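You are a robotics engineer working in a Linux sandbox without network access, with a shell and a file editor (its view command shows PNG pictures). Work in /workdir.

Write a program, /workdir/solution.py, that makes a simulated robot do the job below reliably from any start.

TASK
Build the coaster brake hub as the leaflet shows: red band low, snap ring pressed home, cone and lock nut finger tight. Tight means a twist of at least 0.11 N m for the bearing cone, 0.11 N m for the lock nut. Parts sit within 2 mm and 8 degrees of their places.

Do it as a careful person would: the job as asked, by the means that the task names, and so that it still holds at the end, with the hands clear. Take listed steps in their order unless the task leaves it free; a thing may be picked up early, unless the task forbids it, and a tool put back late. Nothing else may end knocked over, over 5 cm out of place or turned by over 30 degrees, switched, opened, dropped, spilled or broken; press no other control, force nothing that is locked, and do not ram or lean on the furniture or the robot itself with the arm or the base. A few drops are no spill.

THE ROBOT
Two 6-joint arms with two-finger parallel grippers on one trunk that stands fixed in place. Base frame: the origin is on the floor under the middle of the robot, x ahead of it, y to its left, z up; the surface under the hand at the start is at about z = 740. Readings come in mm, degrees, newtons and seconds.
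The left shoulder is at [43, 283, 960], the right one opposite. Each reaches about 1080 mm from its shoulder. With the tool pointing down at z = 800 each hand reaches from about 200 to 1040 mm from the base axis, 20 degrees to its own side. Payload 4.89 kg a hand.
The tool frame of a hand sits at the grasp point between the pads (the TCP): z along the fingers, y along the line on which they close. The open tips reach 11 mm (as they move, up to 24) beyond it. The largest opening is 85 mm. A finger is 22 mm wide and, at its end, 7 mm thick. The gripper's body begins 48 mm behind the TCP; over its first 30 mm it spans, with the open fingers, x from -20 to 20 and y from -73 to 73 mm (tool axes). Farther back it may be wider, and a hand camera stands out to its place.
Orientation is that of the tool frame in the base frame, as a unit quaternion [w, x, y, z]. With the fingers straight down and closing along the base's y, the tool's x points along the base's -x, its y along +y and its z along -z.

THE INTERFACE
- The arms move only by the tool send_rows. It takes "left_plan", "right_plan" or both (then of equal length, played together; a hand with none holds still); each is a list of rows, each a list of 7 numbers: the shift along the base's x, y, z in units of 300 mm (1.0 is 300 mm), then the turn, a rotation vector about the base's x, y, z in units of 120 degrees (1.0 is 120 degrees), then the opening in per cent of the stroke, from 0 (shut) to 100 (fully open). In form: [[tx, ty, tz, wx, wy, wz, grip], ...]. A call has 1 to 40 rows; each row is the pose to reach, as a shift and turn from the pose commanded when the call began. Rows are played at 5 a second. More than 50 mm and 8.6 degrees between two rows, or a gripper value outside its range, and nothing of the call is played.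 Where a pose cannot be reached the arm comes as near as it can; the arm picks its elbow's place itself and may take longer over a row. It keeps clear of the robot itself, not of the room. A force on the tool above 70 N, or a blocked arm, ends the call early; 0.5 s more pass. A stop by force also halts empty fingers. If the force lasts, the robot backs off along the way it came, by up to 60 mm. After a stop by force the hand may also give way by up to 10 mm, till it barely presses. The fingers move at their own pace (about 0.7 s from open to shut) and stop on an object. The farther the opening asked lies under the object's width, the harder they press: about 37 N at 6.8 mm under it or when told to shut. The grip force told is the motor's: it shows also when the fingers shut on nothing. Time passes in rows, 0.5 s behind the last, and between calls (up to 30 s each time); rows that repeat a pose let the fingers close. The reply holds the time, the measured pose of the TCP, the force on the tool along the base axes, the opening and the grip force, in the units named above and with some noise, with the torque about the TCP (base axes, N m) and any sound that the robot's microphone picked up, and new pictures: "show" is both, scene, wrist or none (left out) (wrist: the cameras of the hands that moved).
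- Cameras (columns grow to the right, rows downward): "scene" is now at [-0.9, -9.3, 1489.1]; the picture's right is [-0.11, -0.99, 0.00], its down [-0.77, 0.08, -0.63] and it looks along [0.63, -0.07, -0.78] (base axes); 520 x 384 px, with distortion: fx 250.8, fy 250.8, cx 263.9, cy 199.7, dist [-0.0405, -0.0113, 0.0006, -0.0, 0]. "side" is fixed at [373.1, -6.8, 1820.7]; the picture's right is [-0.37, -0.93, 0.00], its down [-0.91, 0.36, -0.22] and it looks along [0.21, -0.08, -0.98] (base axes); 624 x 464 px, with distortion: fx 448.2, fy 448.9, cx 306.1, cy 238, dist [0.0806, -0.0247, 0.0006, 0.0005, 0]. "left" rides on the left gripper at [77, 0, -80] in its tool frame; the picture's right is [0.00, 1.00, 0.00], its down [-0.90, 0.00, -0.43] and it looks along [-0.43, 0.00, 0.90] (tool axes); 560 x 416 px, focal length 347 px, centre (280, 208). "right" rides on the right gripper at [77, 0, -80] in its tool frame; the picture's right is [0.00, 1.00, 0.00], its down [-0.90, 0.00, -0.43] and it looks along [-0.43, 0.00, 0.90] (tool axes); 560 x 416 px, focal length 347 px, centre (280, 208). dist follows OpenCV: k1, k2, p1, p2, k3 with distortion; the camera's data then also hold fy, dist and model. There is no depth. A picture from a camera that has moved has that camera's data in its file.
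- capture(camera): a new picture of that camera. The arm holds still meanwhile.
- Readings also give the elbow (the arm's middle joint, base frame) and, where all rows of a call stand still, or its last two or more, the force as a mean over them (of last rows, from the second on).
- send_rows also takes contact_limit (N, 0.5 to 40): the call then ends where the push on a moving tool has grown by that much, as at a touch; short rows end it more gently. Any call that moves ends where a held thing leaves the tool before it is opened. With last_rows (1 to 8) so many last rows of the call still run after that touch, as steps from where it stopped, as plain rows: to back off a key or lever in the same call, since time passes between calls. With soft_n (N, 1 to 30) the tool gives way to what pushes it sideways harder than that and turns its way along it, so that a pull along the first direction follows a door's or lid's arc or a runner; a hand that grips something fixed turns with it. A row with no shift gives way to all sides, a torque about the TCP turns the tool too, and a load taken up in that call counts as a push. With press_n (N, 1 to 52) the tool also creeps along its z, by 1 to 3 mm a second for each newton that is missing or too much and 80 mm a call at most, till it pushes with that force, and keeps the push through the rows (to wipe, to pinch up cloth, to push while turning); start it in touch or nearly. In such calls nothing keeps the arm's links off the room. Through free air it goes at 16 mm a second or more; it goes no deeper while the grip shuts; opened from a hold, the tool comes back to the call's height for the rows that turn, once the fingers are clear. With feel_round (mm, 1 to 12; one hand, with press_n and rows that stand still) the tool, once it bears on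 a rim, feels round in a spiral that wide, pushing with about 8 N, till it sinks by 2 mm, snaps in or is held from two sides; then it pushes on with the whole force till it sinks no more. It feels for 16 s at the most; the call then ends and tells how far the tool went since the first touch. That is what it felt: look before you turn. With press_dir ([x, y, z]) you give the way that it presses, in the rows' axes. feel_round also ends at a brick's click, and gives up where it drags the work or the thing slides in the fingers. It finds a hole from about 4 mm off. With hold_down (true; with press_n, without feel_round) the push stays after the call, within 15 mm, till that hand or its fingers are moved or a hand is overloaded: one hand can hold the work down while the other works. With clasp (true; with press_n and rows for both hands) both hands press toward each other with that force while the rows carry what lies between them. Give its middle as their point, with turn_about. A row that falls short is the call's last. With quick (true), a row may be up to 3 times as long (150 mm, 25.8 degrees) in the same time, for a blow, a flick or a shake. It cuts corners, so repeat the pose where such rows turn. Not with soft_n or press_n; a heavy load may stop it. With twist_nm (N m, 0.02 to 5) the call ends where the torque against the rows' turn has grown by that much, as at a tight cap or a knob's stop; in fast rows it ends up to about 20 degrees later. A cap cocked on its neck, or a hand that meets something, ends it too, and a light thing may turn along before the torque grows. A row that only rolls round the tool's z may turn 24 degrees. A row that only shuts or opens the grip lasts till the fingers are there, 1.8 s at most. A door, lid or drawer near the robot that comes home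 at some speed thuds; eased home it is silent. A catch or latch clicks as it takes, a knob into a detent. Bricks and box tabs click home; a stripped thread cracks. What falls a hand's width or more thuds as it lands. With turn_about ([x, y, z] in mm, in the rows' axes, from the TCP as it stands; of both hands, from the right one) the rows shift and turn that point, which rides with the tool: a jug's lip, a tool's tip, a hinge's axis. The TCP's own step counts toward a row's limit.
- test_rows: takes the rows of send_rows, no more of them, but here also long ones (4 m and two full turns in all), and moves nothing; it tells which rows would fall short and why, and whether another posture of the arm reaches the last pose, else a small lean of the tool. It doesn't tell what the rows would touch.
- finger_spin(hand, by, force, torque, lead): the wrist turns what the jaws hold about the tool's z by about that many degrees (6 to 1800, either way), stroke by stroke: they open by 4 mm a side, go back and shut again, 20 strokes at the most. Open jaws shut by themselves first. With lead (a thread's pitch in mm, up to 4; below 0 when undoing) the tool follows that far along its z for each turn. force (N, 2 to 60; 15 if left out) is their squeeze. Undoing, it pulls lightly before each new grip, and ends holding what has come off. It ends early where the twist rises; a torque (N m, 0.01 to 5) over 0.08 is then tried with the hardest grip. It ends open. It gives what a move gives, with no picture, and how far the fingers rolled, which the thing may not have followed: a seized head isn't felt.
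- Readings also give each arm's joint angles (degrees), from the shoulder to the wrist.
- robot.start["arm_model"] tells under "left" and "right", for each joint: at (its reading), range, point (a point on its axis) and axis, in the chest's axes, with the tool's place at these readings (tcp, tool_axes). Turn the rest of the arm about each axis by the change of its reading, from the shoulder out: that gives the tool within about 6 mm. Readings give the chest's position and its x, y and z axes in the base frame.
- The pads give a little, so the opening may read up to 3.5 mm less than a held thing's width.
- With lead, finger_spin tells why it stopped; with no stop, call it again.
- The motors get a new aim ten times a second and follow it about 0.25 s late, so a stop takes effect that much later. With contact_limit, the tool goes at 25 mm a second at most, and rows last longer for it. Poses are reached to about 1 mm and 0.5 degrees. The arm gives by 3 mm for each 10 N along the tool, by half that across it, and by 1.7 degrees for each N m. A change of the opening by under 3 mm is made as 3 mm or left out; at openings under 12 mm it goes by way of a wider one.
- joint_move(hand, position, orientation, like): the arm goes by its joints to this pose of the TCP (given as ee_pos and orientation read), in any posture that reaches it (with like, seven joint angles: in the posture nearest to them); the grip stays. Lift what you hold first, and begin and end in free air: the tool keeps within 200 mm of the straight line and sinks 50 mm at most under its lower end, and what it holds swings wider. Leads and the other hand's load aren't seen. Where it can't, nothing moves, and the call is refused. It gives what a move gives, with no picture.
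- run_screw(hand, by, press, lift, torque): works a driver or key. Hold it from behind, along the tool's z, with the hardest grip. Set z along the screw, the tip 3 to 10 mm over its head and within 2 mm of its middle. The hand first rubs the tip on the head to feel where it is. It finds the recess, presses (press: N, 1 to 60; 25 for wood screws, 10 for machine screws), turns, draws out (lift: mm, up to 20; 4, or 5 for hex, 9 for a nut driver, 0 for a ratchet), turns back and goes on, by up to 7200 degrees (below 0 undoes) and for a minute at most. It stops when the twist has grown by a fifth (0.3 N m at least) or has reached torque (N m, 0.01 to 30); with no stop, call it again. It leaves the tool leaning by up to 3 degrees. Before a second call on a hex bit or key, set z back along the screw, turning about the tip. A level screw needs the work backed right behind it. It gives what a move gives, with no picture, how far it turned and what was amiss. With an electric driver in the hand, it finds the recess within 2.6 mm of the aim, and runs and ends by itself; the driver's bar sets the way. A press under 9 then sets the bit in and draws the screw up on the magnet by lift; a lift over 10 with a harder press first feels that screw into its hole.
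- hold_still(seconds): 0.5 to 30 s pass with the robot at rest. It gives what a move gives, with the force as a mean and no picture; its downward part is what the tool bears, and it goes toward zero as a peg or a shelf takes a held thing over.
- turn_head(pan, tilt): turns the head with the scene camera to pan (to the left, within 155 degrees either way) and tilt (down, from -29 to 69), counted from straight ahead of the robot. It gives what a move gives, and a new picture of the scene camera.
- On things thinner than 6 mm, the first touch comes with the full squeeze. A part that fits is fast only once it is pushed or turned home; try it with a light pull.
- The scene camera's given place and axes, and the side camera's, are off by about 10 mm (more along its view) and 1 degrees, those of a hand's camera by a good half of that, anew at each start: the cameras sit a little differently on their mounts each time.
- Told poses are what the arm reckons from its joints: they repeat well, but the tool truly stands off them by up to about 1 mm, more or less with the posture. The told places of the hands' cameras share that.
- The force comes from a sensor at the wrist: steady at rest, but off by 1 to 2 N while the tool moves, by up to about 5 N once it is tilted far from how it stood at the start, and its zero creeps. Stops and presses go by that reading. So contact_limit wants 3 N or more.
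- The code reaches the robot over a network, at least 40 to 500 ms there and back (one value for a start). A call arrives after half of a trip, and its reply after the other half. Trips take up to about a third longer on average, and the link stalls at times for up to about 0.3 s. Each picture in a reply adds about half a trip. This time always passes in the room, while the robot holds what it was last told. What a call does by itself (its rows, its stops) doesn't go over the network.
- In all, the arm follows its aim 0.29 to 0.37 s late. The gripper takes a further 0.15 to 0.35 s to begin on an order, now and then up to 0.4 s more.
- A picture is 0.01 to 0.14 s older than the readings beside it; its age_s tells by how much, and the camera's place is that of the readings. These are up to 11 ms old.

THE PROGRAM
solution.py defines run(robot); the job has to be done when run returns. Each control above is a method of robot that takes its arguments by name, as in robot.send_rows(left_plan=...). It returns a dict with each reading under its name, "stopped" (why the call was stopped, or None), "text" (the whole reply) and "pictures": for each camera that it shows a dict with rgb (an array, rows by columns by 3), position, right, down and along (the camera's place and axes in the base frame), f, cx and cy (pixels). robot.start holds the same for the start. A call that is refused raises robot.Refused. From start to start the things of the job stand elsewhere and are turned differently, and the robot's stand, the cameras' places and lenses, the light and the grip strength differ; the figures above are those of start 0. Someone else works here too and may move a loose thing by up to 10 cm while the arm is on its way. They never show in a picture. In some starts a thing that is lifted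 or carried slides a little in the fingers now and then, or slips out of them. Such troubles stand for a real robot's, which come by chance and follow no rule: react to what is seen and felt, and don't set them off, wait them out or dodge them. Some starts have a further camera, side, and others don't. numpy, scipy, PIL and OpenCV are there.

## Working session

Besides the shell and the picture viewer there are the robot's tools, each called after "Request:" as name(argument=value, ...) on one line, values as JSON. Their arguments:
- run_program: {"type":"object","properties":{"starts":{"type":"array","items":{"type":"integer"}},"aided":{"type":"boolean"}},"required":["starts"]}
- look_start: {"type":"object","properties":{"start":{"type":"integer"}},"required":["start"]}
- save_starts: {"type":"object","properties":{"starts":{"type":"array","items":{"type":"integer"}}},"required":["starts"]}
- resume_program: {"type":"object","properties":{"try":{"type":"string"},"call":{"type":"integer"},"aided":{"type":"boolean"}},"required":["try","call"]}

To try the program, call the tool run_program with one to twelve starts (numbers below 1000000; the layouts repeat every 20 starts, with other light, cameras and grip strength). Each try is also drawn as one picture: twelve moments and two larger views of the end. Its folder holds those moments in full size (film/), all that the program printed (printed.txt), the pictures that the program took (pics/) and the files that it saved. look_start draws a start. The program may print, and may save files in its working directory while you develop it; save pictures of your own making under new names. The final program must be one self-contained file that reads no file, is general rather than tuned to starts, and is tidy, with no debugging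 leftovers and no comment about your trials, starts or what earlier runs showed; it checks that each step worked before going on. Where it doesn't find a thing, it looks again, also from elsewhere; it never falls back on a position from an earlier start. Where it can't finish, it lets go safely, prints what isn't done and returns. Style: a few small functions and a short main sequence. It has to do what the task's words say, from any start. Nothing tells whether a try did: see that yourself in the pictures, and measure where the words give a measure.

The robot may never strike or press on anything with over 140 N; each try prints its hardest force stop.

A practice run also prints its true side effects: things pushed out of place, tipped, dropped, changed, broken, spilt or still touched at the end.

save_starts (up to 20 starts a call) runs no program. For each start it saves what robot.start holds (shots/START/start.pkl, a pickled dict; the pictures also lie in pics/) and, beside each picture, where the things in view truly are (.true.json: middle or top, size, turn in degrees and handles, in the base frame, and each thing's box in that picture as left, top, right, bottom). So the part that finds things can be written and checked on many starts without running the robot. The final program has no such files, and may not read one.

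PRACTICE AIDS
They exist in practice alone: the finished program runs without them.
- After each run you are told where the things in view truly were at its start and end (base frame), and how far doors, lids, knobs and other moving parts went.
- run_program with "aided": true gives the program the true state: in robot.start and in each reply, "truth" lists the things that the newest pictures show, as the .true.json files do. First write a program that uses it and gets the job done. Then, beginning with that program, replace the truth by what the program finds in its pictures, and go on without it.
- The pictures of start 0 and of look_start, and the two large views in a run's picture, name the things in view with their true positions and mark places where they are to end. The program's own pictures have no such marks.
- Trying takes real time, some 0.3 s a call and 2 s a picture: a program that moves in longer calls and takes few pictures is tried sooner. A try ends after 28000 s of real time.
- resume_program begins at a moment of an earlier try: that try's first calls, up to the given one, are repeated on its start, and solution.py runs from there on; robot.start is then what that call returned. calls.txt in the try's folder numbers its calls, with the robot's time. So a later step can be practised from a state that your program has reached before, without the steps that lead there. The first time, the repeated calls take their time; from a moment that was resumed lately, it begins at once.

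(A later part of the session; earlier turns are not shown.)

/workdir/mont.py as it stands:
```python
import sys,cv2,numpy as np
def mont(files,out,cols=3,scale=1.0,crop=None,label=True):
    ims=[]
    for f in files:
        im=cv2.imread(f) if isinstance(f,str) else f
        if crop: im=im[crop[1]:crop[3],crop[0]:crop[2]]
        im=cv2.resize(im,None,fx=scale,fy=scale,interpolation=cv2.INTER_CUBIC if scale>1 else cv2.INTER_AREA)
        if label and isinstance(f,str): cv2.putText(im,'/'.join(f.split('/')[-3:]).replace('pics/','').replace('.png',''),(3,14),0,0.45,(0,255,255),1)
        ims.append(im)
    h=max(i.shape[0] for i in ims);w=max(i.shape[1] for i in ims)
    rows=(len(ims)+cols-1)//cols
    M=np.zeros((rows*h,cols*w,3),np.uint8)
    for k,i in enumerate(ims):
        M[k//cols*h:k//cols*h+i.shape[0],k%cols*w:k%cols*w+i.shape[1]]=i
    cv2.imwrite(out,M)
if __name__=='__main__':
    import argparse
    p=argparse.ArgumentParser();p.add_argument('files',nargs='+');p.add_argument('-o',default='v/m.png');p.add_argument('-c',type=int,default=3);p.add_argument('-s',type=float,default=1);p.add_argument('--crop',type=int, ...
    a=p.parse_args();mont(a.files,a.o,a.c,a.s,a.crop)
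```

```bash
cd /workdir && cat src/e_find.py | sed -n '/^def evidence/,$p' | head -260; grep -n "^def \|^[A-Z_]* =" src/e_find.py src/d_vision.py
```

```text
def evidence(body, views, known):
    """How well the views show the body's place, and how well the body stands out there."""
    near = patches(views, body.kind, body.middle, 3, known)
    if not near:
        return 0, 0
    shifts = np.array([(x, y, 0) for x in range(-3, 4) for y in range(-3, 4)])
    return sum(patch.rate(body, shifts)[1][24] for patch in near), standing_out(body, near, shifts).max()


def missing(body, views, known):
    seen, contrast = evidence(body, views, known)
    body.last = (seen, contrast)  #dev
    return seen > 0.7 and contrast < 0.2


def seen_pixels(points, view, covers):
    """The pixels of those points that the view shows."""
    hidden = np.any([cover.hides(points, view.eye) for cover in (*covers, *view.fingers)], 0)
    return view.project(points[view.inside(view.project(points)) & ~hidden])


def band_share(shell, views):
    """How much of the place where the shell should have its band is red."""
    band, reds = apply(shell.T, np.c_[circle(21.6), np.full(60, 25)]), [0]
    for view in views:
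        pixels = seen_pixels(band, view, [shell])
        if len(pixels):
            tint = sample(view.tints() - view.arm.table_tint, pixels)
            reds.extend((tint[:, 0] > 0.4) & (tint[:, 1] > -0.15))
    return np.mean(reds)


def copper_share(shoe, views, bodies):
    """How much of the place where a shoe should have its back shows neither steel nor paint."""
    back, bare = np.array([(*polar(16.6, way), height) for way in range(-65, 66, 5) for height in range(6, 23, 4)]), [0]
    for view in views:
        facing = angle(back * [1, 1, 0], apply(inv(shoe.T), view.eye) - back) < 75
        pixels = seen_pixels(apply(shoe.T, back[facing]), view, bodies)
        if len(pixels):
            bare.extend(sample(view.materials["steel"] + view.materials["table"], pixels))
    return 1 - np.mean(bare)


def fit_resting(body, views, known, propped):
    """Fits a part that rests flat or, if propped, leans on something. A shoe on its side may also have rolled."""
    moves, reaches = freedom([3, 3, 3 * propped], [6 * propped, 6 * propped, 8]), (5, 3, 2, 1.5)
    if body.kind == "brake shoe" and abs(body.T[2, 2]) < 0.9:
        rolling, floor = moves.copy(), body.lowest
        rolling[2, 2], rolling[3:, 3] = 2, 15 * body.T[:3, 2]
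        fit(body, views, rolling, known, reaches)
        body.T = shifted(body.T, (floor - body.lowest) * Z)
    share, points = fit(body, views, moves, known, reaches), apply(body.T, body.shape.points)
    sunk = (ground(points, known, 2) - points)[:, 2].max()
    if sunk > 0.3:
        body.T = shifted(body.T, sunk * Z)
        return fit(body, views, freedom([3, 3, 0], [0, 0, 8]), known, reaches)
    return share


def relief(centre, span, known):
    """Per millimetre around a place, the height of what a part could lie or lean on there."""
    cells = centre + np.stack(np.mgrid[-span:span + 1, -span:span + 1, :1], -1)[:, :, 0]
    heights = np.full(cells.shape[:2], TABLE)
    for body in [body for body in known if body.T[2, 2] > 0.995 and body.distance(centre[None])[0] < 1.5 * span]:
        for layer in [layer for layer in body.shape.layers if body.T[2, 3] + layer.z1 < TABLE + 45]:
            over = layer.distance(apply(inv(body.T), cells) * [1, 1, 0] + (layer.z0 + layer.z1) / 2 * Z) < -0.5
            heights[over] = np.maximum(heights[over], body.T[2, 3] + layer.z1)
    return heights


def rough_poses(kind, near, centre, known, reach, askew):
    """Poses in which the part stands out well, each with how well, whether it leans, and a bonus for being likely."""
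    def perched(T):
        points = apply(T, SHAPES[kind].points[::2])
        cells = np.int32((places[:, None] - centre + points)[..., :2] + len(heights) / 2)
        return np.c_[places[:, :2], (heights[cells[..., 0], cells[..., 1]] - points[:, 2]).max(1)]

    steps, found = np.arange(-reach, reach + 0.1), []
    base, places = ground(centre, known), ground(centre + np.array([(x, y, 0) for x in steps for y in steps]), known)
    heights = relief(base, int(reach + SHAPES[kind].radius) + 2, known)
    cases = [(tilt, tilt in LEANING[kind], False) for tilt in (0, *LEANING[kind], *LYING.get(kind, ()))]
    if np.ptp(heights) > 2:
        cases += [(tilt, tilt > 0, True) for tilt in (0, *range(30, 160 if kind in TWO_FACED else 100, 20)) if askew or not tilt]
    for tilt, propped, raised in cases:
        options = [(T, perched(T) if raised else places) for T in rests(kind, tilt)]
        scores = [(standing_out(Body(kind, shifted(T, base)), near, spots - base), T, spots) for T, spots in options]
        for score, T, spots in sorted(scores, key=lambda item: -item[0].max())[:3]:
            found.append((score.max(), shifted(T, spots[score.argmax()]), propped, -0.06 * (raised and not propped)))
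    return found


def reversed_ends(body, before, known):
    """For a part whose ends look alike: whether its pose has them the other way round than before or, if it has toppled,
    than a fall from the nearest edge leaves them."""
    if before is not None and abs(body.T[:3, 2] @ before[:3, 2]) > 0.5:
        return body.T[:3, 2] @ before[:3, 2] < 0
    ends = apply(body.T, body.shape.middle * [[1, 1, 0], [1, 1, 2]]) * [1, 1, 0] + (TABLE + 3) * Z
    foot, top = np.min([other.distance(ends) for other in known if other.kind in GROUND], 0)
    return abs(body.T[2, 2]) < 0.5 and top < foot


def recognise(kind, views, centre, known, reach=10, guess=None, askew=True):
    """The part near a place, in the pose that suits the views best, and how well it does (about 1.4 if it is there)."""
    near = patches(views, kind, centre, reach, known)
    if not near:
        return None, 0
    views, guesses = [patch.view for patch in near], rough_poses(kind, near, centre, known, reach, askew)
    least, found = max(score for score, *_ in guesses) - 0.2, []
    if guess is not None:
        on_pedestal = guess[2, 2] > 0.999 and guess[2, 3] > ground(centre, known)[2] + 4
        guesses += [(1, guess @ turn(spin * Z), False, 0.04 + 0.1 * on_pedestal) for spin in PHASES.get(kind, [0])]
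        guesses.append((1, guess, True, 0.04))
    for score, T, propped, bonus in guesses:
        if score > least:
            body = Body(kind, T)
            merit = fit_resting(body, views, known, propped) + standing_out(body, near)[0] + bonus
            merit += 0.3 * band_share(body, views) if kind == "hub shell" else 0
            tilt, points = angle(body.T[:3, 2], Z), apply(body.T, body.shape.points)
            merit += 0.06 * (clearance(points[None], np.zeros(len(points)), known, -2)[0] + 2)
            found.append((body, merit - 0.14 * propped - 0.3 * (propped and tilt < 3) + 0.04 * (tilt < 1)))
    found.sort(key=lambda item: -item[1]); found[0][0].alts = found  #dev
    body, merit = max(found, key=lambda item: item[1])
    if kind not in TWO_FACED and reversed_ends(body, guess, known):
        body.reverse()
    return body, merit


def shining_through(body, views, others):
    """The share of the other bodies' edges that are to be seen although the body should hide them."""
    shares = [0.25] * 5
    for other in others:
        if other.distance(apply(body.T, body.shape.points)).min() < 20:
            rest, other = [cover for cover in others if cover is not other], Body(other.kind, other.T, other.shape)
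            fit(other, views, freedom([0.5, 0.5, 0.5], [0, 0, 0]), rest, (3, 2, 1.5))
            for view in views:
                points, tangents = seen_edges(other, view, rest)
                hidden = body.hides(apply(other.T, points), view.eye)
                if hidden.any():
                    points, tangents = apply(other.T, points[hidden]), tangents[hidden] @ other.T[:3, :3].T
                    _, offset, strength = edge_offsets(view, points, tangents, 1.5)
                    shares.extend(strength * np.exp(-0.5 * (offset / 0.8) ** 2))
    return np.mean(shares)


def fit_spin(body, views, known, spins):
    """Turns the driver or the sprocket about its axis by the one of the spins at which the views show its keys."""
    seen = Body(body.kind, body.T)
    fit(seen, views, freedom([2, 2, 1], [0, 0, 0]), known)
    trials = [Body(body.kind, seen.T @ turn(spin * Z), KEYS[body.kind]) for spin in spins]
    shares = [fit(trial, views, freedom([0.3, 0.3, 0.3], [0, 0, 1.5]), known, (2, 1.5)) for trial in trials]
    note('   spins', np.sort(shares)[::-1][:4], np.median(shares), heading(trials[np.argmax(shares)].T[:3, 0]))  #dev
    body.T = body.T @ turn(heading((inv(body.T) @ trials[np.argmax(shares)].T)[:3, 0]) * Z)


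def search(kind, views, known, table):
    """Looks for a part all over the table. Returns what might be it, with the merits, the likeliest first."""
    shape = SHAPES[kind]
    points, size = ground(GRID, known) + min(shape.middle[2], 15) * Z, min(shape.radius, 25) / CELL
    image = mosaic(views, METALS.get(kind, "steel"), points, known) * (table > 6)
    peaks = cv2.GaussianBlur(image, (0, 0), 0.5 * size) - cv2.GaussianBlur(image, (0, 0), 1.3 * size)
    if len(LEANING[kind]) > 1:
        outline = Body(kind, np.eye(4)).paint(np.zeros((31, 31), np.uint8), lambda p: p[:, :2] / CELL + 15)
        peaks = np.maximum(peaks, cv2.filter2D(image, -1, contrast_kernel(outline, 2)))
    found, top = [(None, 0)], max(peaks.max(), 0.1)
    while peaks.max() > 0.25 * top and len(found) < 9 and found[-1][1] < 1.2:
        centre = points.reshape(-1, 3)[peaks.argmax()]
        peaks[np.linalg.norm(points - centre, axis=-1) < shape.radius + 12] = 0
        found.append(recognise(kind, views, centre, known, 8 + int(0.25 * shape.radius), askew=False))
    return sorted(found, key=lambda item: -item[1])
src/e_find.py:5:CELL = 3.0
src/e_find.py:6:GRID = np.stack(np.meshgrid(np.arange(240, 1080, CELL), np.arange(-660, 660, CELL), [TABLE]), -1)[:, :, 0]
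src/e_find.py:9:def ground(points, bodies, inset=0.0):
src/e_find.py:19:def mosaic(views, material, points, known=()):
src/e_find.py:29:def contrast_kernel(mask, band):
src/e_find.py:35:def match_flat(layers, yaws):
src/e_find.py:50:def find_table(views):
src/e_find.py:59:def find_furniture(views, table):
src/e_find.py:79:def rests(kind, tilt):
src/e_find.py:116:def patches(views, kind, centre, reach, known):
src/e_find.py:123:def standing_out(body, near, shifts=np.zeros((1, 3))):
src/e_find.py:128:def evidence(body, views, known):
src/e_find.py:137:def missing(body, views, known):
src/e_find.py:143:def seen_pixels(points, view, covers):
src/e_find.py:149:def band_share(shell, views):
src/e_find.py:160:def copper_share(shoe, views, bodies):
src/e_find.py:171:def fit_resting(body, views, known, propped):
src/e_find.py:187:def relief(centre, span, known):
src/e_find.py:198:def rough_poses(kind, near, centre, known, reach, askew):
src/e_find.py:219:def reversed_ends(body, before, known):
src/e_find.py:229:def recognise(kind, views, centre, known, reach=10, guess=None, askew=True):
src/e_find.py:255:def shining_through(body, views, others):
src/e_find.py:272:def fit_spin(body, views, known, spins):
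src/e_find.py:282:def search(kind, views, known, table):
src/d_vision.py:4:FINGER = Shape((-37.5, 0, rectangle(-11.5, 11.5, -0.3, 7.5)), (-44, -6, rectangle(-9, 9, 6, 13.5)),
src/d_vision.py:8:FLANKS = Shape(spacing=1, painted=[(rectangle(y, y + 5.2, -26.4, 7.8), 10.9) for y in (44.2, -49.4)])
src/d_vision.py:64:def ray_gaps(a, b, pixels_a, pixels_b):
src/d_vision.py:73:def match_features(views):
src/d_vision.py:94:def table_tint(views):
src/d_vision.py:104:def calibrate(arm, views):
src/d_vision.py:131:def sample(image, pixels):
src/d_vision.py:137:def seen_edges(body, view, others=()):
src/d_vision.py:147:def edge_offsets(view, points, tangents, reach):
src/d_vision.py:163:def freedom(shift, spin, axes=np.eye(3)):
src/d_vision.py:170:def fit(body, views, moves, others=(), reaches=(8, 5, 3, 2, 1.5)):
```

```bash
cd /workdir && cat src/f_plan.py; cat src/b_kit.py
```

```text
# ---------------------------------------------------------------- grasps

PITCHES = np.array([14, 28, 42, 52, 64, 77, 90, 135])

# A tool pose in a part's frame; the width between the pads, and the widest that the part is above them; how far the pads
# are from the part's middle, along its axis.
Grasp = collections.namedtuple("Grasp", "T width span lever pitch merit")
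# How an arm is to carry a part: the grasp, the part's pose in the tool frame, and its poses at the start and the goal.
Way = collections.namedtuple("Way", "arm grasp held start goal")


@functools.lru_cache(None)
def grasps(kind):
    """The grasps in which only the pads meet the part, the firmest first."""
    found, shape, sides = [], SHAPES[kind], (0,) if kind == "hub sprocket" else (0, 4, -4, 7.5, -7.5)
    for (rank, grip), pitch, side in itertools.product(enumerate(GRIPS[kind]), np.r_[0, PITCHES, -PITCHES], sides):
        width, low, high, x, frame = grip
        tip, hand, points = tip_reach(width), hand_balls(width + 3), apply(inv(frame), shape.points)
        span = 2 * points[points[:, 2] > high + 0.1, 1].max(initial=width / 2)
        heights = {high - 1.5, (low + high) / 2 if high - low > 7 else high - 1.5}
        for z, yaw in itertools.product(heights, (0, 180) if kind == "brake shoe" else (0,)):
            firmest = 0
            for depth in (1.5, 2.5, 3.5, 5, 7, 10, 14):
                T = hand_pose((x, 0, z), yaw, pitch) @ pose((side, 0, depth - tip))
                line = apply(inv(T), np.linspace((x, 0, low), (x, 0, high), 40))
                margin = np.minimum(11 - abs(line[:, 0]), tip - line[:, 2])
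                covered = np.mean(margin > 0.8) * (high - low)
                firm = min(covered / min(high - low, 12), 1) + min(margin.max(), 4.5) / 4.5
                enough = covered > 1.9 and margin.max() > min(high - low, 3.4) - 0.9 and firm > firmest + 0.03
                if enough and (shape.distance(apply(frame @ T, hand[:, :3])) - hand[:, 3]).min() > 0.7:
                    merit = firm - abs(pitch) / 45 - 0.3 * (pitch > 0) - 0.005 * depth - 0.01 * abs(side) - 0.4 * rank
                    found.append(Grasp(frame @ T, width, span, abs(apply(frame, (x, 0, z))[2] - shape.middle[2]), pitch, merit))
                    firmest = firm
    return sorted(found, key=lambda grasp: -grasp.merit)


def rate(arm, poses, bodies, width, span, enough):
    """Up to 2 for tool poses with enough room, for the fingers to open and on the way up, and with an easy posture.
    Less for those that have not worked, and far below zero for impossible ones."""
    skew = abs(poses[:, 2, 1])
    room = np.where((skew < min(skew.min() + 0.03, 0.45)) & (poses[:, 2, 2] < -0.15), float(enough), 0)
    for height, opening in ((0, span + 2 * enough), (0.6, width), (15, span + 2 * enough), (45, span + 2 * enough)):
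        fine = room > 0.3
        if not fine.any():
            return np.full(len(poses), -99.0)
        room[fine] = np.minimum(room[fine], arm.room(pose(height * Z) @ poses[fine], bodies, opening, limit=enough))
    leeway, roll, _ = arm.posture(poses)
    leeway = np.minimum(leeway, arm.posture(pose(70 * Z) @ poses)[0])
    ease = np.interp(leeway, (-10, 10, 30), (-1.5, 0.67, 1)) - abs(roll) / 500 - np.maximum(-arm.sign * poses[:, 1, 3], 0) / 800
    for T in arm.tried:
        shift, spin = np.linalg.norm((poses - T)[:, :3, 3], axis=1), np.linalg.norm(rotvec(poses @ inv(T)), axis=1)
        ease -= 1.2 * ((shift < 30) & (spin < 18))
    level = np.maximum(angle(poses[:, :3, 2], -Z) - 48, 0) / 15
    return np.where(room > 0.3, room / enough + ease - level - 8 * skew, -99)


def unspun(part):
    """The part's pose; a round part that is tilted is turned about its axis so that its y axis lies level."""
    return part.T @ turn(heading(part.T[2, :2]) * Z) if part.kind not in SPINS and abs(part.T[2, 2]) < 0.999 else part.T


def plan(arms, part, goals, bodies, steepest=180):
    """The best way to carry the part to one of the goals, or None."""
    spins = np.array([turn(a * Z) for a in SPINS.get(part.kind, np.arange(0, 360, 15))])
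    start, best, top = unspun(part), None, -50
    for grasp in [grasp for grasp in grasps(part.kind) if abs(grasp.pitch) < steepest]:
        if grasp.merit + 4 < top + 0.15:
            break
        droop = (start[2, 2] < 0.7) * max(grasp.lever - 20, 0) / 10
        for arm in arms:
            at_start = grasp.merit - droop + rate(arm, start @ spins @ grasp.T, bodies, grasp.width, grasp.span, 4.5)
            for k in np.argsort(-at_start)[:2]:
                if at_start[k] + 2 > top:
                    merit = at_start[k] + rate(arm, np.array(goals) @ spins[k] @ grasp.T, bodies, grasp.width, grasp.span, 1.5)
                    if merit.max() > top:
                        top, best = merit.max(), Way(arm, grasp, inv(spins[k] @ grasp.T), start, goals[merit.argmax()])
    return best


def way_out(arm, bodies):
    """The level shift after which the held part rises without brushing anything."""
    points, best, top = apply(arm.aim @ arm.held.T, arm.held.shape.points), 0 * X, -9
    for length, way in [(0, 0), *itertools.product((4, 8, 14, 22), range(0, 360, 30))]:
        shift = np.r_[polar(length, way), 0]
        path = np.array([s * shift + 2.5 * Z for s in (0, 0.3, 0.6, 1)] + [shift + height * Z for height in range(6, 43, 4)])
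        gaps = clearance(points + path[:, None], np.zeros(len(points)), bodies, 4)
        merit = gaps[4:].min() - length / 15
        if merit > top and gaps[:4].min() > min(gaps[0], 1) - 0.3 and (
                not length or arm.room([shifted(arm.aim, by) for by in path], bodies, arm.width).min() > 0.5):
            best, top = shift, merit
    return best


def shifts_into_open(part, bodies):
    """The level shifts of a part that nothing is in the way of, those first that leave it with the most even ground around it."""
    points, found = apply(part.T, part.shape.points[::2]) + 2 * Z, []
    around = part.middle + np.array([(*polar(part.shape.radius + more, a), 0)
                                     for more in (0, 10, 20, 35) for a in range(0, 360, 20)])
    for length, way in itertools.product((25, 45, 65), range(0, 360, 20)):
        shift = np.r_[polar(length, way), 0]
        gaps = clearance(points + np.linspace(0, 1, 12)[:, None, None] * shift, np.zeros(len(points)), bodies, 1)
        if gaps.min() > gaps[0] - 0.6:
            probes = ground(around + shift, bodies)
            even = probes[:, 2] == ground(part.middle + shift, bodies)[2]
            free = [clearance(probes[:, None] + height * Z, np.zeros(1), bodies, 3) > 2 for height in (4, 15, 32)]
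            step = ground(part.middle + shift, bodies)[2] != ground(points, bodies)[points[:, 2].argmin(), 2]
            found.append((np.mean(even & np.all(free, 0)) - length / 600 - 0.5 * step, shift))
    return [shift for _, shift in sorted(found, key=lambda item: -item[0])]


def plan_drag(arms, part, bodies):
    """An arm, a tool pose with the shut finger tips on top of the part, and a shift that draws it into the open; or None."""
    points = apply(part.T, part.shape.points)
    tops = points[points[:, 2] > points[:, 2].max() - 0.8]
    tops = [top for top in (tops.mean(0), *tops[::len(tops) // 8 + 1]) if part.distance(top[None])[0] < 3]
    tools = np.array([hand_pose(top, yaw, pitch) @ pose((-9 * np.sign(pitch), 0, -tip_reach(0)))
                      for top in tops for yaw in range(0, 360, 30) for pitch in (0, -28, 28)])
    off = (tools[:, :3, 3] + tip_reach(0) * tools[:, :3, 2] - part.middle) * [1, 1, 0]
    for shift in shifts_into_open(part, bodies):
        aside = np.linalg.norm(np.cross(off, unit(shift)), axis=1) / 15 + angle(tools[:, :3, 2], -Z) / 40
        merits = np.array([np.min([rate(arm, pose(s * shift) @ tools, bodies, 0, 0, 3) for s in np.linspace(0, 1, 5)], 0) - aside
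                           for arm in arms])
        if merits.max() > -50:
            return arms[merits.max(1).argmax()], tools[merits.max(0).argmax()], shift
    return None

# ---------------------------------------------------------------- the kit

def notched(radius, depth, width):
    """A round outline that steps in by depth at three places."""
    half, inner = (np.degrees(np.arcsin(width / 2 / r)) for r in (radius, radius - depth))
    return np.concatenate([np.r_[polar(radius - depth, np.array([a - inner, a + inner])),
                                 polar(radius, np.linspace(a + half, a + 120 - half, 18))] for a in (0, 120, 240)])


def toothed():
    tooth = ((31.0, -1.6), (31.0, 1.6), (26.8, 5.4), (25.5, 10.0), (25.5, 15.7), (26.8, 20.3))
    return np.array([polar(r, a + k) for k in np.arange(14) * 360 / 14 for r, a in tooth])


# The parts that have a seat on a board: where that is in the board's frame, and the radius of its pedestal.
SEATS = {
    "ring board": [("hub sprocket", (87.5, 12.5, 24), 20), ("large dust cover", (87.5, -82.5, 22), 17.3),
                   ("small dust cover", (-87.5, 7.5, 22), 19.7), ("large ball ring", (-2.5, -82.5, 22), 16),
                   ("large ball ring", (2.5, 87.5, 22), 16), ("small ball ring", (-2.5, 7.5, 22), 9),
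                   ("snap ring", (-87.5, -82.5, 22), 18.5)],
    "parts board": [("lock nut", (65, -87.5, 18), 7.5)],
}
PEDESTALS = {board: [(12, at[2], circle(radius, at[:2])) for _, at, radius in seats] for board, seats in SEATS.items()}
NOTCHES, TABS = notched(17.1, 2.4, 6.8), notched(17.6, 2.6, 5)
SHOE_ARC = np.linspace(-75, 75, 26)
ARM_OUTLINE = [(15, -12.7), (88, -7), (94, 0), (88, 7), (15, 12.7)]
SHAPES = {
    "fixture": Shape((0, 6, rectangle(-60, 60, -35, 35)), (6, 30, rectangle(-22, 22, -18, 18)), (30, 34, 22),
                     (30, 34, ARM_OUTLINE, circle(3, (82.5, 0))), (34, 43.5, 13.5), (43.5, 56, 11), (56, 155.3, 4.75),
                     *[(6, 7.5, circle(5, (x, y))) for x in (-47.5, 47.5) for y in (-23, 23)], spacing=3),
    "ring board": Shape((0, 12, rectangle(-127.5, 127.5, -122.5, 122.5)), *PEDESTALS["ring board"], spacing=8),
    "parts board": Shape((0, 12, rectangle(-110, 110, -122.5, 122.5)), *PEDESTALS["parts board"],
                         (12, 22, circle(7.5, (-75, -2.5))),
                         *[(12, 28, circle(4.2, at)) for at in ((-52, 83), (-75, -87.5), (-5, -87.5))], spacing=8),
    "leaflet": Shape((-210, 210, [(0, 0), (165, 0), (152, 264)]), spacing=10),
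    "large dust cover": Shape((0, 4, 26, 14.3)),
    "large ball ring": Shape((0, 6, 15, 14), (2.4, 3.6, 19.8, 14)),
    "clutch spring": Shape((0, 14, 7.5, 5.9), spacing=1.5),
    "brake shoe": Shape((0, 26, np.r_[polar(16.5, SHOE_ARC), polar(11.5, SHOE_ARC[::-1])]), spacing=1.5),
    "clutch cone": Shape((0, 4, 11, 8.85), (4, 24, 15.3, 8.85)),
    "hub shell": Shape((0, 4, 23.4, 20.5), (4, 9, 23.4, 17), (9, 11.5, 29, 17), (11.5, 58.5, 21.5, 17), (58.5, 61, 29, 17),
                       (61, 66, 23.4, 17), (66, 70, 23.4, 20.5), spacing=3, painted=[(circle(21.5), z) for z in (22, 28)]),
    "driver": Shape((0, 16, 8.2, 5.5), (16, 20, 10.8, 5.5), (20, 26.7, 13, 5.5), (26.7, 29.5, 20.5, 5.5),
                    (29.5, 37, NOTCHES, 5.5), (37, 40, NOTCHES, 12.2)),
    "small dust cover": Shape((0, 3, 24, 17.7)),
    "hub sprocket": Shape((0, 3, toothed(), TABS)),
    "snap ring": Shape((0, 3.5, 21, 17.5)),
    "small ball ring": Shape((0, 5, 7.8, 7), (2, 3, 11.5, 7), spacing=1.5),
    "bearing cone": Shape((0, 11, 12, 5.15), spacing=1.5),
    "lock nut": Shape((0, 8, polar(10.97, np.arange(0, 360, 60.0)), 5.15), spacing=1.5),
}
KEYS = {"driver": Shape(spacing=0.7, painted=[(NOTCHES, 40)]), "hub sprocket": Shape(spacing=0.7, painted=[(TABS, 3)])}

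# A line along which the pads may bear on a part: the width there, its lowest and highest z, its x, and its frame.
Grip = collections.namedtuple("Grip", "width low high x frame", defaults=(0, np.eye(4)))
ENDWISE = {kind: pose(shape.middle[2] * Z, np.array([Y, Z, X]).T) for kind, shape in SHAPES.items()}
GRIPS = {
    "large dust cover": [Grip(52, 0, 4)],
    "large ball ring": [Grip(40, 2.6, 6)],
    "clutch spring": [Grip(16, 0, 14), Grip(14, 0, 7.5, 0, ENDWISE["clutch spring"])],
    "brake shoe": [Grip(32, 0, 26, 4.3), Grip(26, 11.5, 16.5, 0, ENDWISE["brake shoe"])],
    "clutch cone": [Grip(31, 5, 24), Grip(24, 0, 11, 0, ENDWISE["clutch cone"])],
    "hub shell": [Grip(47, 61, 70), Grip(43, 15, 55), Grip(70, 10, 23.4, 0, ENDWISE["hub shell"])],
    "driver": [Grip(34, 30, 39), Grip(16.4, 0, 16), Grip(40.5, 0, 8.2, 0, ENDWISE["driver"])],
    "small dust cover": [Grip(48, 0, 3)],
    "hub sprocket": [Grip(61, 0, 3)],
    "snap ring": [Grip(42, 0, 3.5)],
    "small ball ring": [Grip(23, 1, 4)],
    "bearing cone": [Grip(24, 0, 11), Grip(11, 0, 12, 0, ENDWISE["bearing cone"])],
    "lock nut": [Grip(19, 0, 8), Grip(22, 0, 8, 0, turn(30 * Z))],
}
SPINS = {"brake shoe": [0], "hub sprocket": np.arange(14) * 360 / 14, "lock nut": np.arange(0, 360, 60)}
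PHASES = {"lock nut": (0, 20, 40), "hub sprocket": (0, 9, 17)}

# The parts whose two ends look different, and the tilts at which a part may lie or lean.
TWO_FACED = ("clutch cone", "hub shell", "driver")
LYING = {"clutch spring": [90], "brake shoe": [90], "clutch cone": [90, 180], "hub shell": [90, 180], "driver": [65, 180],
         "bearing cone": [90], "lock nut": [90]}
LEANING = {kind: [15, 35] if shape.high[2] < 0.5 * shape.high[0] else [15] for kind, shape in SHAPES.items()}
GROUND = ("ring board", "parts board", "fixture")
METALS = {"brake shoe": "copper", "clutch spring": "brass", "driver": "brass", "snap ring": "brass"}
# Per material: middles and spreads of log(red / green), log(blue / green) and log(green), all against the table's paint.
COLOURS = {
    "table": [((0, 0, 0), (0.035, 0.03, 0.35)), ((-0.04, -0.02, -0.7), (0.05, 0.05, 0.35)),
              ((0.13, -0.02, 0.1), (0.1, 0.03, 0.25))],
    "wood": [((0.29, -0.1, 0.3), (0.035, 0.035, 0.3)), ((0.33, -0.18, -0.25), (0.04, 0.06, 0.3))],
    "steel": [((0.16, 0.19, -0.2), (0.05, 0.07, 0.8)), ((0.06, 0.1, -1.7), (0.12, 0.14, 0.45)),
              ((0.65, 0.08, -0.4), (0.25, 0.08, 0.5))],
    "brass": [((0.35, -0.58, -0.1), (0.07, 0.22, 0.6))],
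    "copper": [((0.6, -0.37, -0.5), (0.11, 0.17, 0.55))],
}
```

```bash
cd /workdir && sed -n 1,127p src/e_find.py; cat off.py; cat res.py; cat dev.py | head -90
```

```text
# ---------------------------------------------------------------- finding things

CELL = 3.0
GRID = np.stack(np.meshgrid(np.arange(240, 1080, CELL), np.arange(-660, 660, CELL), [TABLE]), -1)[:, :, 0]


def ground(points, bodies, inset=0.0):
    """The points, moved to the height of the table or of the board or base plate that they lie over by more than the inset."""
    height = np.full(points.shape[:-1], TABLE)
    for body in bodies:
        if body.kind in GROUND:
            top = body.shape.layers[0]
            height[top.distance(apply(inv(body.T), points) * [1, 1, 0] + top.z1 / 2 * Z) < -inset] = TABLE + top.z1
    return np.concatenate([points[..., :2], height[..., None]], -1)


def mosaic(views, material, points, known=()):
    """How much the views agree that they show the material at the points."""
    total, count = 0, 0.3
    for view in views:
        pixels, free = view.project(points), view.open_to_view(known)
        weight = view.inside(pixels) * (np.linalg.norm(points - view.eye, axis=-1) < 580)
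        total, count = total + weight * sample(view.materials[material] * free, pixels), count + weight * sample(free, pixels)
    return np.float32(total / count)


def contrast_kernel(mask, band):
    """Weights that take the mean inside the mask, less the mean of a band around it."""
    rim = cv2.dilate(mask, cv2.getStructuringElement(cv2.MORPH_ELLIPSE, (2 * band + 1,) * 2)) - mask
    return np.float32(mask / max(mask.sum(), 1) - rim / max(rim.sum(), 1))


def match_flat(layers, yaws):
    """The best poses on the table for flat outlines, each given with a mosaic that it should stand out in."""
    found = []
    for yaw in yaws:
        score = 0
        for image, outlines, band in layers:
            half = int(max(abs(outline).max() for outline in outlines) * 1.42 / CELL) + band + 1
            mask = np.zeros((2 * half + 1,) * 2, np.uint8)
            for outline in outlines:
                cv2.fillPoly(mask, [np.int32((outline @ turn(yaw * Z)[:2, :2].T / CELL + half) * 16)], 1, shift=4)
            score = score + cv2.filter2D(image, -1, contrast_kernel(mask, band), borderType=cv2.BORDER_CONSTANT)
        found.append((score.max(), pose(GRID.reshape(-1, 3)[score.argmax()]) @ turn(yaw * Z)))
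    return max(found, key=lambda item: item[0])


def find_table(views):
    """Per cell of the grid, how far inside the table top it lies."""
    green = cv2.morphologyEx(np.uint8(mosaic(views, "table", GRID) > 0.6), cv2.MORPH_OPEN, np.ones((7, 7)))
    if not green.any():
        raise Failed("the table is not to be seen")
    top = cv2.fillConvexPoly(np.zeros_like(green), cv2.convexHull(cv2.findNonZero(green)), 1)
    return cv2.distanceTransform(np.pad(top, 1), cv2.DIST_L2, 3)[1:-1, 1:-1] * CELL


def find_furniture(views, table):
    """The two boards, the fixture and the leaflet."""
    flat, yaws, found = freedom([3, 3, 0], [0, 0, 3]), range(0, 360, 4), []
    wood, steel = mosaic(views, "wood", GRID + 12 * Z), mosaic(views, "steel", GRID + 25 * Z)
    for kind, seats in SEATS.items():
        outlines = [SHAPES[part].layers[-1].loops[0] + at[:2] for part, at, _ in seats if part not in METALS]
        board = Body(kind, match_flat([(wood, SHAPES[kind].layers[0].loops, 4), (steel / 2, outlines, 2)], yaws)[1])
        fit(board, views, flat)
        wood[board.distance(GRID + 6 * Z) < 0] = 0
        found.append(board)
    steel = mosaic(views, "steel", GRID + 33 * Z) * (ground(GRID, found)[..., 2] == TABLE) * (table > 0)
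    found.append(Body("fixture", match_flat([(steel, [circle(20), np.array(ARM_OUTLINE)], 3)], yaws)[1]))
    fit(found[-1], views, flat)
    paper = mosaic(views, "steel", GRID + 3 * Z, found) * (GRID[..., 0] > found[-1].T[0, 3] + 50)
    front = [(paper, [rectangle(0, 60, -210, 210)], 5), (-paper, [rectangle(-20, 0, -210, 210)], 1)]
    found.append(Body("leaflet", match_flat(front, range(-40, 41, 2))[1] @ turn(90 * X)))
    return found


@functools.lru_cache(None)
def rests(kind, tilt):
    """The poses in which a part may rest at that tilt, its middle over the origin."""
    shape, found = SHAPES[kind], []
    spins = range(0, 360, 45 if tilt else 15) if kind == "brake shoe" else [30] if tilt == 90 else PHASES.get(kind, [0])
    period = 180 if tilt == 90 and kind not in TWO_FACED else 360
    yaws = range(0, period, 45 if tilt in LEANING[kind] else 20) if tilt % 180 else [0]
    for yaw, spin in itertools.product(yaws, spins):
        T = turn(yaw * Z) @ turn(tilt * Y) @ turn(spin * Z)
        found.append(shifted(T, -apply(T, shape.middle) * [1, 1, 0] - apply(T, shape.points)[:, 2].min() * Z))
    return found


class Patch:
    """The part of a view around a point, at about a millimetre to the pixel, as evidence for a material."""

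    def __init__(self, view, centre, radius, material, known):
        self.view, self.size = view, 2 * int(radius) + 1
        self.scale = (centre - view.eye) @ view.T[:3, 2] / view.focal
        self.corner = view.project(centre) - int(radius) / self.scale
        free, warp = view.open_to_view(known), np.c_[np.eye(2), -self.corner] * self.scale
        self.free, self.evidence = (cv2.warpAffine(cv2.GaussianBlur(image, (0, 0), 0.3 / self.scale), warp, (self.size,) * 2)
                                    for image in (free, free * view.materials[material]))

    def project(self, points):
        return (self.view.project(points) - self.corner) * self.scale

    def rate(self, body, shifts):
        """For shifts of the body: how well its silhouette stands out, and how much of it can be seen."""
        mask = body.paint(np.zeros((self.size,) * 2, np.uint8), self.project)
        left, top, width, height = cv2.boundingRect(mask)
        mask = np.pad(mask[top:top + height, left:left + width], 4)
        at = self.project(body.middle + shifts) - self.project(body.middle) + [left - 4, top - 4]
        return [sample(cv2.filter2D(image, -1, kernel, anchor=(0, 0), borderType=cv2.BORDER_CONSTANT), at)
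                for image, kernel in ((self.evidence, contrast_kernel(mask, 4)),
                                      (self.free, np.float32(mask / max(mask.sum(), 1))))]


def patches(views, kind, centre, reach, known):
    """Patches of the nearest views that show the place."""
    views = [view for view in views if view.inside(view.project(centre), 5) and 60 < (centre - view.eye) @ view.T[:3, 2] < 520]
    views = sorted(views, key=lambda view: np.linalg.norm(centre - view.eye))[:7]
    return [Patch(view, centre, 1.3 * (SHAPES[kind].radius + reach) + 8, METALS.get(kind, "steel"), known) for view in views]


def standing_out(body, near, shifts=np.zeros((1, 3))):
    contrast, seen = np.sum([patch.rate(body, shifts) for patch in near], 0)
    return contrast / np.maximum(seen, 0.4 + 0.2 * len(near))


from core import *
import pickle,glob,json,os,re,time
from mont import mont
np.set_printoptions(precision=2, suppress=True, linewidth=160)
class FakeArm:
    def __init__(s,side): s.side=side; s.mount=np.zeros(6); s.bias=np.zeros(3); s.width=85; s.held=None; s.sign=1 if side=='left' else -1
def loadpic(f):
    p=pickle.load(open(f,'rb')); p['rgb']=cv2.imdecode(p['rgb'],1)[...,::-1]; return p
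def mounts(d):
    m={}
    for l in open(d+('/notes.txt' if os.path.exists(d+'/notes.txt') else '/printed.txt')):
        r=re.match(r'(?:\[\d+\] )?(left|right) [^\[]*\[(.*)\]',l)
        if r and len(r[2].split())==6: m[r[1]]=np.array(r[2].split(),float)
    return m
def views(d,side=None,lo=0,hi=1e9,mount=None):
    arms={s:FakeArm(s) for s in ('left','right')}
    for s,m in (mount or mounts(d)).items(): arms[s].mount=m
    out=[]
    for f in sorted(glob.glob(d+'/pk/*.pkl')):
        if not lo<=int(f[-8:-4])<=hi: continue
        p=loadpic(f)
        if p['side'] in arms and side in (None,p['side']):
            a=arms[p['side']]; a.width=p['width']; v=View(p,a); v.n=p['n']; v.truth=p['truth']; out.append(v)
    return out
def truth(s):
    T={}
    for f in glob.glob(f'/workdir/shots/{s%20}/pics/*.true.json'):
        for t in json.load(open(f))['things']: T[(t['name'],tuple(t['centre']))]=t
    return list(T.values())
def bgr(v,gamma=1): return np.clip(255*(v.rgb[...,::-1]/255.)**gamma,0,255).astype(np.uint8).copy()
def draw(v,bodies,at=None,half=60,sc=3,gamma=0.7,others=()):
    im=bgr(v,gamma)
    c=v.project(bodies[0].middle if at is None else np.array(at,float)) if half else np.array([280,208])
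    hx,hy=(half,half) if half else (280,208)
    o=np.round(c-[hx,hy]); M=np.array([[sc,0,(0.5-o[0])*sc-0.5],[0,sc,(0.5-o[1])*sc-0.5]])
    im=cv2.warpAffine(im,M,(int(2*hx*sc),int(2*hy*sc)),flags=cv2.INTER_CUBIC)
    for b in bodies:
        p,t=b.shape.edges(apply(inv(b.T),v.eye)); p=apply(b.T,p); ok=~b.hides(p,v.eye)
        for o_ in list(others)+v.fingers: ok&=~o_.hides(p,v.eye)
        for u in v.project(p[ok])@M[:,:2].T+M[:,2]:
            if abs(u).max()<5000: cv2.circle(im,tuple(np.int32(u*16)),12,(255,0,255),-1,cv2.LINE_AA,4)
    return im
def rundir(s): return f'/workdir/runs/008_start{s}' if s<20 else f'/workdir/runs/021_start{s}' if s<32 else f'/workdir/runs/022_start{s}'
def truth_run(s):
    T={}
    for f in sorted(glob.glob(rundir(s)+'/pk/*.pkl')):
        for t in pickle.load(open(f,'rb'))['truth'] or []: T[(t['name'],tuple(t['centre']))]=t
    return list(T.values()) or truth(s)
NAMES={'hub parts board':'parts board'}
def truth_bodies(s):
    out=[]
    for t in truth_run(s):
        k=NAMES.get(t['name'],t['name'])
        if k not in SHAPES: continue
        T=turn((t['yaw']+90*(k=='brake shoe'))*Z); b=Body(k,T); b.T=shifted(T,t['centre']-b.middle); b.T[2,3]=t['foot_top_z'][0]; b.tilt=t['tilt']; b.t=t; out.append(b)
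    return out
def silh(b,v):
    c=v.project(b.middle); r=int(b.shape.radius*v.focal/np.linalg.norm(b.middle-v.eye)*1.5)+2
    u=np.stack(np.meshgrid(np.arange(-r,r+1),np.arange(-r,r+1)),-1).reshape(-1,2)+np.int32(c)
    u=u[v.inside(u)]
    m=np.zeros(v.rgb.shape[:2],np.uint8)
    if len(u):
        P=v.eye+v.rays(u)*(np.linalg.norm(b.middle-v.eye)+b.shape.radius*1.3); h=b.hides(P,v.eye)
        for f in v.fingers: h&=~f.hides(P,v.eye)
        m[u[h,1],u[h,0]]=1
    return m
def survey(s):
    V=views(rundir(s))
    for side in ('left','right'):
        VV=[v for v in V if v.arm.side==side]; VV[0].arm.table_tint=table_tint(VV)
    return V
def showmat(v):
    M=v.materials; col={'table':(60,120,60),'wood':(120,180,200),'steel':(255,120,120),'brass':(0,255,255),'copper':(0,0,255)}
    return np.uint8(sum(M[k][...,None]*np.array(c) for k,c in col.items()))
def state(d,n):
    """bench state dumped last before call n"""
    f=max([f for f in glob.glob(d+'/st/*') if int(f[-8:-4])<=n],key=lambda f:int(f[-8:-4]))
    class R0: start=pickle.load(open('/workdir/shots/0/start.pkl','rb')); Refused=KeyError
    B=Bench(R0); restore(B,f); B.fixture=next(b for b in B.furniture if b.kind=='fixture'); return B
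def pics(d,B,lo,hi):
    out=[]
    for f in sorted(glob.glob(d+'/pk/*.pkl')):
        if lo<=int(f[-8:-4])<=hi:
            p=loadpic(f)
            if p['side']!='scene':
                a=B.arms[p['side']=='right']; a.bias=a.bias*[1,1,0]; a.width=p['width']; v=View(p,a); v.n=p['n']; v.truth=p['truth']; out.append(v)
    return out
def notes(d,word): return [(int(l[1:l.index(']')]),l) for l in open(d+'/notes.txt') if word in l and l[0]=='[']
"""python3 res.py RUN:CALL[:STEPS[:r]] ... : solution.py that goes on from the last dump at or before these calls (r = begin with recover)"""
import sys,glob,os
table={}
for spec in sys.argv[1:]:
    run,call,*more=spec.split(':'); call=int(call)
    f=max([f for f in glob.glob(f'/workdir/runs/{run}/st/*') if int(f[-8:-4])<=call],key=lambda f:int(f[-8:-4])); call=int(f[-8:-4])
    L=[l.split() for l in open(f'/workdir/runs/{run}/log.txt') if l.split()[0].isdigit() and int(l.split()[0])<=call and l.split()[2]!='None']
    table[float(L[-1][2])]=(f,call,int(more[0]) if more else 99,len(more)>1); print(run,'call',call,L[-1][2],f[-11:])
open('/workdir/exp/res.py','w').write(f'''
def run(robot):
    table = {table!r}
    f, call, steps, rec = table[min(table, key=lambda t: abs(t - robot.start.get('time_s', 0)))]
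    robot = Rec(robot); robot.n = call
    bench = Bench(robot); restore(bench, f)
    last = min(len(STEPS), len(bench.built) + steps); going = True
    if rec: recover(bench)
    while going and len(bench.built) < last:
        going = persist(bench, install, recover, 4)
    clear_hands(bench)
''')
os.system('cd /workdir && python3 build.py dev exp/res.py')

# ---------------------------------------------------------------- dev only
import pickle, time, os, sys
np.set_printoptions(precision=2, suppress=True, linewidth=160)
REC = []
def note(*a): print(*(['[%d]' % REC[0].n] if REC else []), *a, flush=True, file=REC[0].notes if REC else None)
class Rec:
    def __init__(s, robot):
        s.robot, s.start, s.Refused, s.n, s.last = robot, robot.start, robot.Refused, 0, robot.start
        s.log = open('log.txt', 'w'); s.notes = open('notes.txt', 'w'); s.t0 = time.time(); REC.append(s)
    def __getattr__(s, name):
        def call(**kw):
            r = getattr(s.robot, name)(**kw); s.n += 1
            side = kw.get('hand') or kw.get('camera') or ('left' if 'left_plan' in kw else 'right')
            if 'left_ee_pos' in r: s.last = r
            a = {k: (len(v) if k.endswith('_plan') else v) for k, v in kw.items()}
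            extra = [l for l in r['text'].split('\n') if not l.startswith(('left_', 'right_', 'chest', 'head', 'time_s', 'left joints', 'right joints'))]
            print(s.n, '%.0f' % (time.time() - s.t0), r.get('time_s'), name, a, *[r.get(side + k) for k in ('_ee_pos', '_width', '_contact_force', '_moment')], ' | '.join(extra)[:600], file=s.log, flush=True)
            if name == 'capture':
                s.__dict__['truth'] = r.get('truth')
                pic = dict(r['pictures'][kw['camera']]); pic.update(side=side, width=s.last.get(side + '_width'), truth=r.get('truth'), n=s.n)
                pic['rgb'] = cv2.imencode('.png', pic['rgb'][..., ::-1])[1]
                os.makedirs('pk', exist_ok=True); pickle.dump(pic, open('pk/%04d.pkl' % s.n, 'wb'))
            return r
        return call
def true_state(bench, part):
    ts = bench.arms[0].robot.robot.capture(camera='scene').get('truth') if bench.arms[0].robot.start.get('truth') else None
    if ts is not None: bench.arms[0].robot.n += 1
    return [(t['centre'], t['yaw'], t['tilt'], t['foot_top_z']) for t in ts or [] if t['name'] == part.kind and np.linalg.norm(t['centre'] - part.middle) < 60]
def dump(bench, tag):
    d = dict(bench.__dict__); os.makedirs('st', exist_ok=True)
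    d['arms'] = [{k: v for k, v in a.__dict__.items() if k not in ('robot', 'reply', 'held', 'heights')} for a in bench.arms]
    for k in ('furniture', 'loose', 'built'): d[k] = [(b.kind, b.T) for b in d[k]]
    d['fixture'] = bench.fixture.T
    pickle.dump(d, open('st/%s_%04d.pkl' % (tag, REC[0].n), 'wb'))
def restore(bench, f):
    d = pickle.load(open(f, 'rb'))
    for a, x in zip(bench.arms, d.pop('arms')): a.__dict__.update(x)
    for k in ('furniture', 'loose', 'built'): d[k] = [Body(*b) for b in d[k]]
    d['fixture'] = next(b for b in d['furniture'] if b.kind == 'fixture')
    bench.__dict__.update(d)
def true_held(arm, view, part):
    return [(np.array(t['centre']) - part.middle, t['tilt']) for t in getattr(arm.robot, 'truth', None) or [] if t['name'] == part.kind and np.linalg.norm(t['centre'] - part.middle) < 30]
```

```bash
cd /workdir && sed -n 1,62p src/d_vision.py; sed -n 104,130p src/d_vision.py; ls runs/064_start131/pics | grep png | tr '\n' ' ' | cut -c1-2200; cat build.py
```

```text
# ---------------------------------------------------------------- pictures

FINGER = Shape((-37.5, 0, rectangle(-11.5, 11.5, -0.3, 7.5)), (-44, -6, rectangle(-9, 9, 6, 13.5)),
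               (-80, -37, rectangle(-17, 17, 0, 36)))

# The bright flanks of the open fingers, drawn in the tool's y and z.
FLANKS = Shape(spacing=1, painted=[(rectangle(y, y + 5.2, -26.4, 7.8), 10.9) for y in (44.2, -49.4)])


class View:
    """A hand camera's picture, placed by the arm's present estimate of the camera's mount."""

    def __init__(self, picture, arm):
        self.rgb, self.arm, self.focal = np.ascontiguousarray(picture["rgb"]), arm, picture["f"]
        self.centre = np.array([picture["cx"], picture["cy"]]) - 0.5
        self.smooth = cv2.GaussianBlur(np.float32(self.rgb), (0, 0), 0.7)
        axes = Rotation.from_matrix(np.array([picture["right"], picture["down"], picture["along"]]).T).as_matrix()
        self.told = pose(arm.bias + picture["position"], axes)
        self.tool = self.told @ inv(CAMERA)
        self.fingers = [Body("finger", self.tool @ turn(a * Z) @ pose((0, arm.width / 2, tip_reach(arm.width))), FINGER)
                        for a in (0, 180)]
        self.place(arm.mount)

    def place(self, mount):
        self.T = self.told @ pose(mount[:3]) @ turn(mount[3:])
        self.eye = self.T[:3, 3]

    def project(self, points):
        p = (points - self.eye) @ self.T[:3, :3]
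        return p[..., :2] / np.maximum(p[..., 2:], 1) * self.focal + self.centre

    def rays(self, pixels):
        flat = (pixels - self.centre) / self.focal
        return unit(flat @ self.T[:3, :2].T + self.T[:3, 2])

    def inside(self, pixels, margin=2):
        return ((pixels > margin) & (pixels < np.array(self.rgb.shape[1::-1]) - 1 - margin)).all(-1)

    def tints(self):
        red, green, blue = np.moveaxis(np.log(self.smooth + 4), -1, 0)
        return np.stack([red - green, blue - green, green], -1)

    def materials(self):
        """Per material, how likely each pixel shows it."""
        tints = self.tints() - self.arm.table_tint
        odds = {name: sum((1 + np.sum(((tints - np.float32(mid)) / np.float32(spread)) ** 2, -1) / 6) ** -4.5
                          / np.float32(np.prod(spread)) for mid, spread in modes) for name, modes in COLOURS.items()}
        total = sum(odds.values())
        return {name: value / total for name, value in odds.items()}

    def open_to_view(self, bodies):
        """1 for the pixels that show neither the fingers nor one of the bodies; boards and base plate count as ground."""
        mask = np.zeros(self.rgb.shape[:2], np.uint8)
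        for body in (*self.fingers, *bodies):
            depth = (body.middle - self.eye) @ self.T[:3, 2]
            near = depth > 20 and self.inside(self.project(body.middle), -1.5 * self.focal * body.shape.radius / depth)
            if near and body.kind not in SEATS:
                body.paint(mask, self.project, 6.5 if body.kind == "fixture" else -1e9)
        return np.float32(1 - cv2.dilate(mask, np.ones((3, 3))))

def calibrate(arm, views):
    """Finds how the camera truly sits on the hand, from what its pictures have in common and from the open fingers in them."""
    def misses(mount):
        for view in views:
            view.place(mount)
        return np.concatenate([ray_gaps(*pair)[0] for pair in pairs])

    def anchored(spin):
        return np.r_[apply(inv(CAMERA) @ frame, FLANKS.middle) - apply(turn(spin), seen), spin]

    pairs, still, frame = match_features(views), copy.copy(views[0]), pose(axes=np.array([Y, Z, X]).T)
    if len(pairs) < 6:
        raise Failed("the %s camera sees too little to be calibrated" % arm.side)
    for scale in (4, 1.2, 0.4):
        arm.mount = least_squares(misses, arm.mount, loss="cauchy", f_scale=scale, x_scale=[1, 1, 1, 0.15, 0.15, 0.15]).x
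    still.smooth, still.fingers = np.mean([view.smooth for view in views], 0), []
    for _ in range(2):
        still.place(arm.mount)
        flanks = [Body("flanks", still.tool @ pose(at) @ frame, FLANKS) for at in (0 * X, X * 2, -X * 2, Z * 2, -Z * 2)]
        best = max(flanks, key=lambda body: fit(body, [still], freedom([4, 4, 4], [0, 0, 0])))
        seen = apply(inv(still.T), best.middle)
        arm.mount = anchored(least_squares(lambda spin: misses(anchored(spin)), arm.mount[3:], loss="cauchy", f_scale=0.4).x)
    for view in views:
        view.place(arm.mount)
    arm.table_tint = table_tint(views)


000_left.png 000_right.png 000_scene.png 000_side.png 004_left.png 006_left.png 009_left.png 011_left.png 014_left.png 016_left.png 019_left.png 021_left.png 024_left.png 026_left.png 030_right.png 033_right.png 035_right.png 038_right.png 041_right.png 043_right.png 046_right.png 048_right.png 051_right.png 053_right.png 056_right.png 058_right.png 061_right.png 063_right.png 066_right.png 070_left.png 073_left.png 075_left.png 078_left.png 080_left.png 084_right.png 086_right.png 090_right.png 099_right.png 109_right.png 112_right.png 116_left.png 118_left.png 123_right.png 131_right.png 141_right.png 143_right.png 146_right.png 148_right.png 151_right.png 159_right.png 169_right.png 172_right.png 174_right.png 176_right.png 180_right.png 189_right.png 201_right.png 203_right.png 205_right.png 207_right.png 212_left.png 219_left.png 232_left.png 234_left.png 238_right.png 240_right.png 242_right.png 244_right.png 248_right.png 255_right.png 273_right.png 275_right.png 277_right.png 280_right.png 300_right.png 302_right.png 304_right.png 307_right.png 315_right.png 327_right.png 330_right.png 333_left.png 335_left.png 340_right.png 356_left.png 358_left.png 360_left.png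 362_left.png 365_left.png 367_left.png 369_left.png 371_left.png 373_left.png 375_left.png 379_right.png 381_right.png 383_right.png 385_right.png 388_right.png 390_right.png 392_right.png 394_right.png 396_right.png 398_right.png 400_right.png 402_right.png 404_right.png 410_left.png 412_left.png 414_left.png 416_left.png 418_left.png 421_left.png 423_left.png 425_left.png 427_left.png 429_left.png 433_right.png 435_right.png 437_right.png 439_right.png 441_right.png 443_right.png 445_right.png 447_right.png 449_right.png 451_right.png 453_right.png 455_right.png 457_right.png 463_left.png 465_left.png 467_left.png 469_left.png 472_left.png 474_left.png 476_left.png 478_left.png 480_left.png 482_left.png 485_right.png 487_right.png 490_right.png 492_right.png 494_right.png 496_right.png 498_right.png 500_right.png 502_right.png 504_right.png 506_right.png 508_right.png 510_right.png 516_left.png 518_left.png 520_left.png 522_left.png 524_left.png 526_left.png 528_left.png 530_left.png 532_left.
"""python3 build.py -> final (lines ending in #dev dropped); build.py dev [extra.py] -> with logging"""
import sys,glob
src=''.join(open(f).read() for f in sorted(glob.glob('/workdir/src/*.py'))).rstrip()+'\n'
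open('/workdir/core.py','w').write(src+open('/workdir/dev.py').read())
if len(sys.argv)>1: src+=open('/workdir/dev.py').read()+''.join(open(f).read() for f in sys.argv[2:])
else: src=''.join(l for l in src.splitlines(True) if not l.rstrip().endswith('#dev'))
import re; src=re.sub(r'\n+(# -{20})',r'\n\n\n\1',src)
open('/workdir/solution.py','w').write(src)
compile(src,'solution.py','exec')
```

```bash
cd /workdir && python3 - <<'E'
import cv2,numpy as np
from mont import mont
ims=[]
for n in ('333_left','335_left','340_right','356_left','358_left','362_left'):
    im=cv2.imread(f'runs/064_start131/pics/{n}.png'); cv2.putText(im,n,(3,14),0,0.5,(0,255,255),1); ims.append(im)
mont(ims,'v/m.png',3,0.85)
E
sed -n 325,352p runs/064_start131/calls.txt | tr '\n' ';'
```

```text
325 848.6 s send_rows;326 849.1 s capture;327 852.7 s send_rows;328 853.2 s capture;329 857.0 s send_rows;330 857.5 s capture;331 862.2 s send_rows;332 864.6 s send_rows;333 867.0 s send_rows;334 867.4 s capture;335 870.7 s send_rows;336 871.1 s capture;337 874.0 s send_rows;338 874.5 s capture;339 878.4 s send_rows;340 878.8 s capture;341 884.1 s send_rows;342 884.6 s capture;343 888.4 s send_rows;344 888.9 s capture;345 892.9 s send_rows;346 893.4 s capture;347 896.0 s send_rows;348 896.5 s capture;349 900.2 s send_rows;350 900.7 s capture;351 904.5 s send_rows;352 905.0 s capture;
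```

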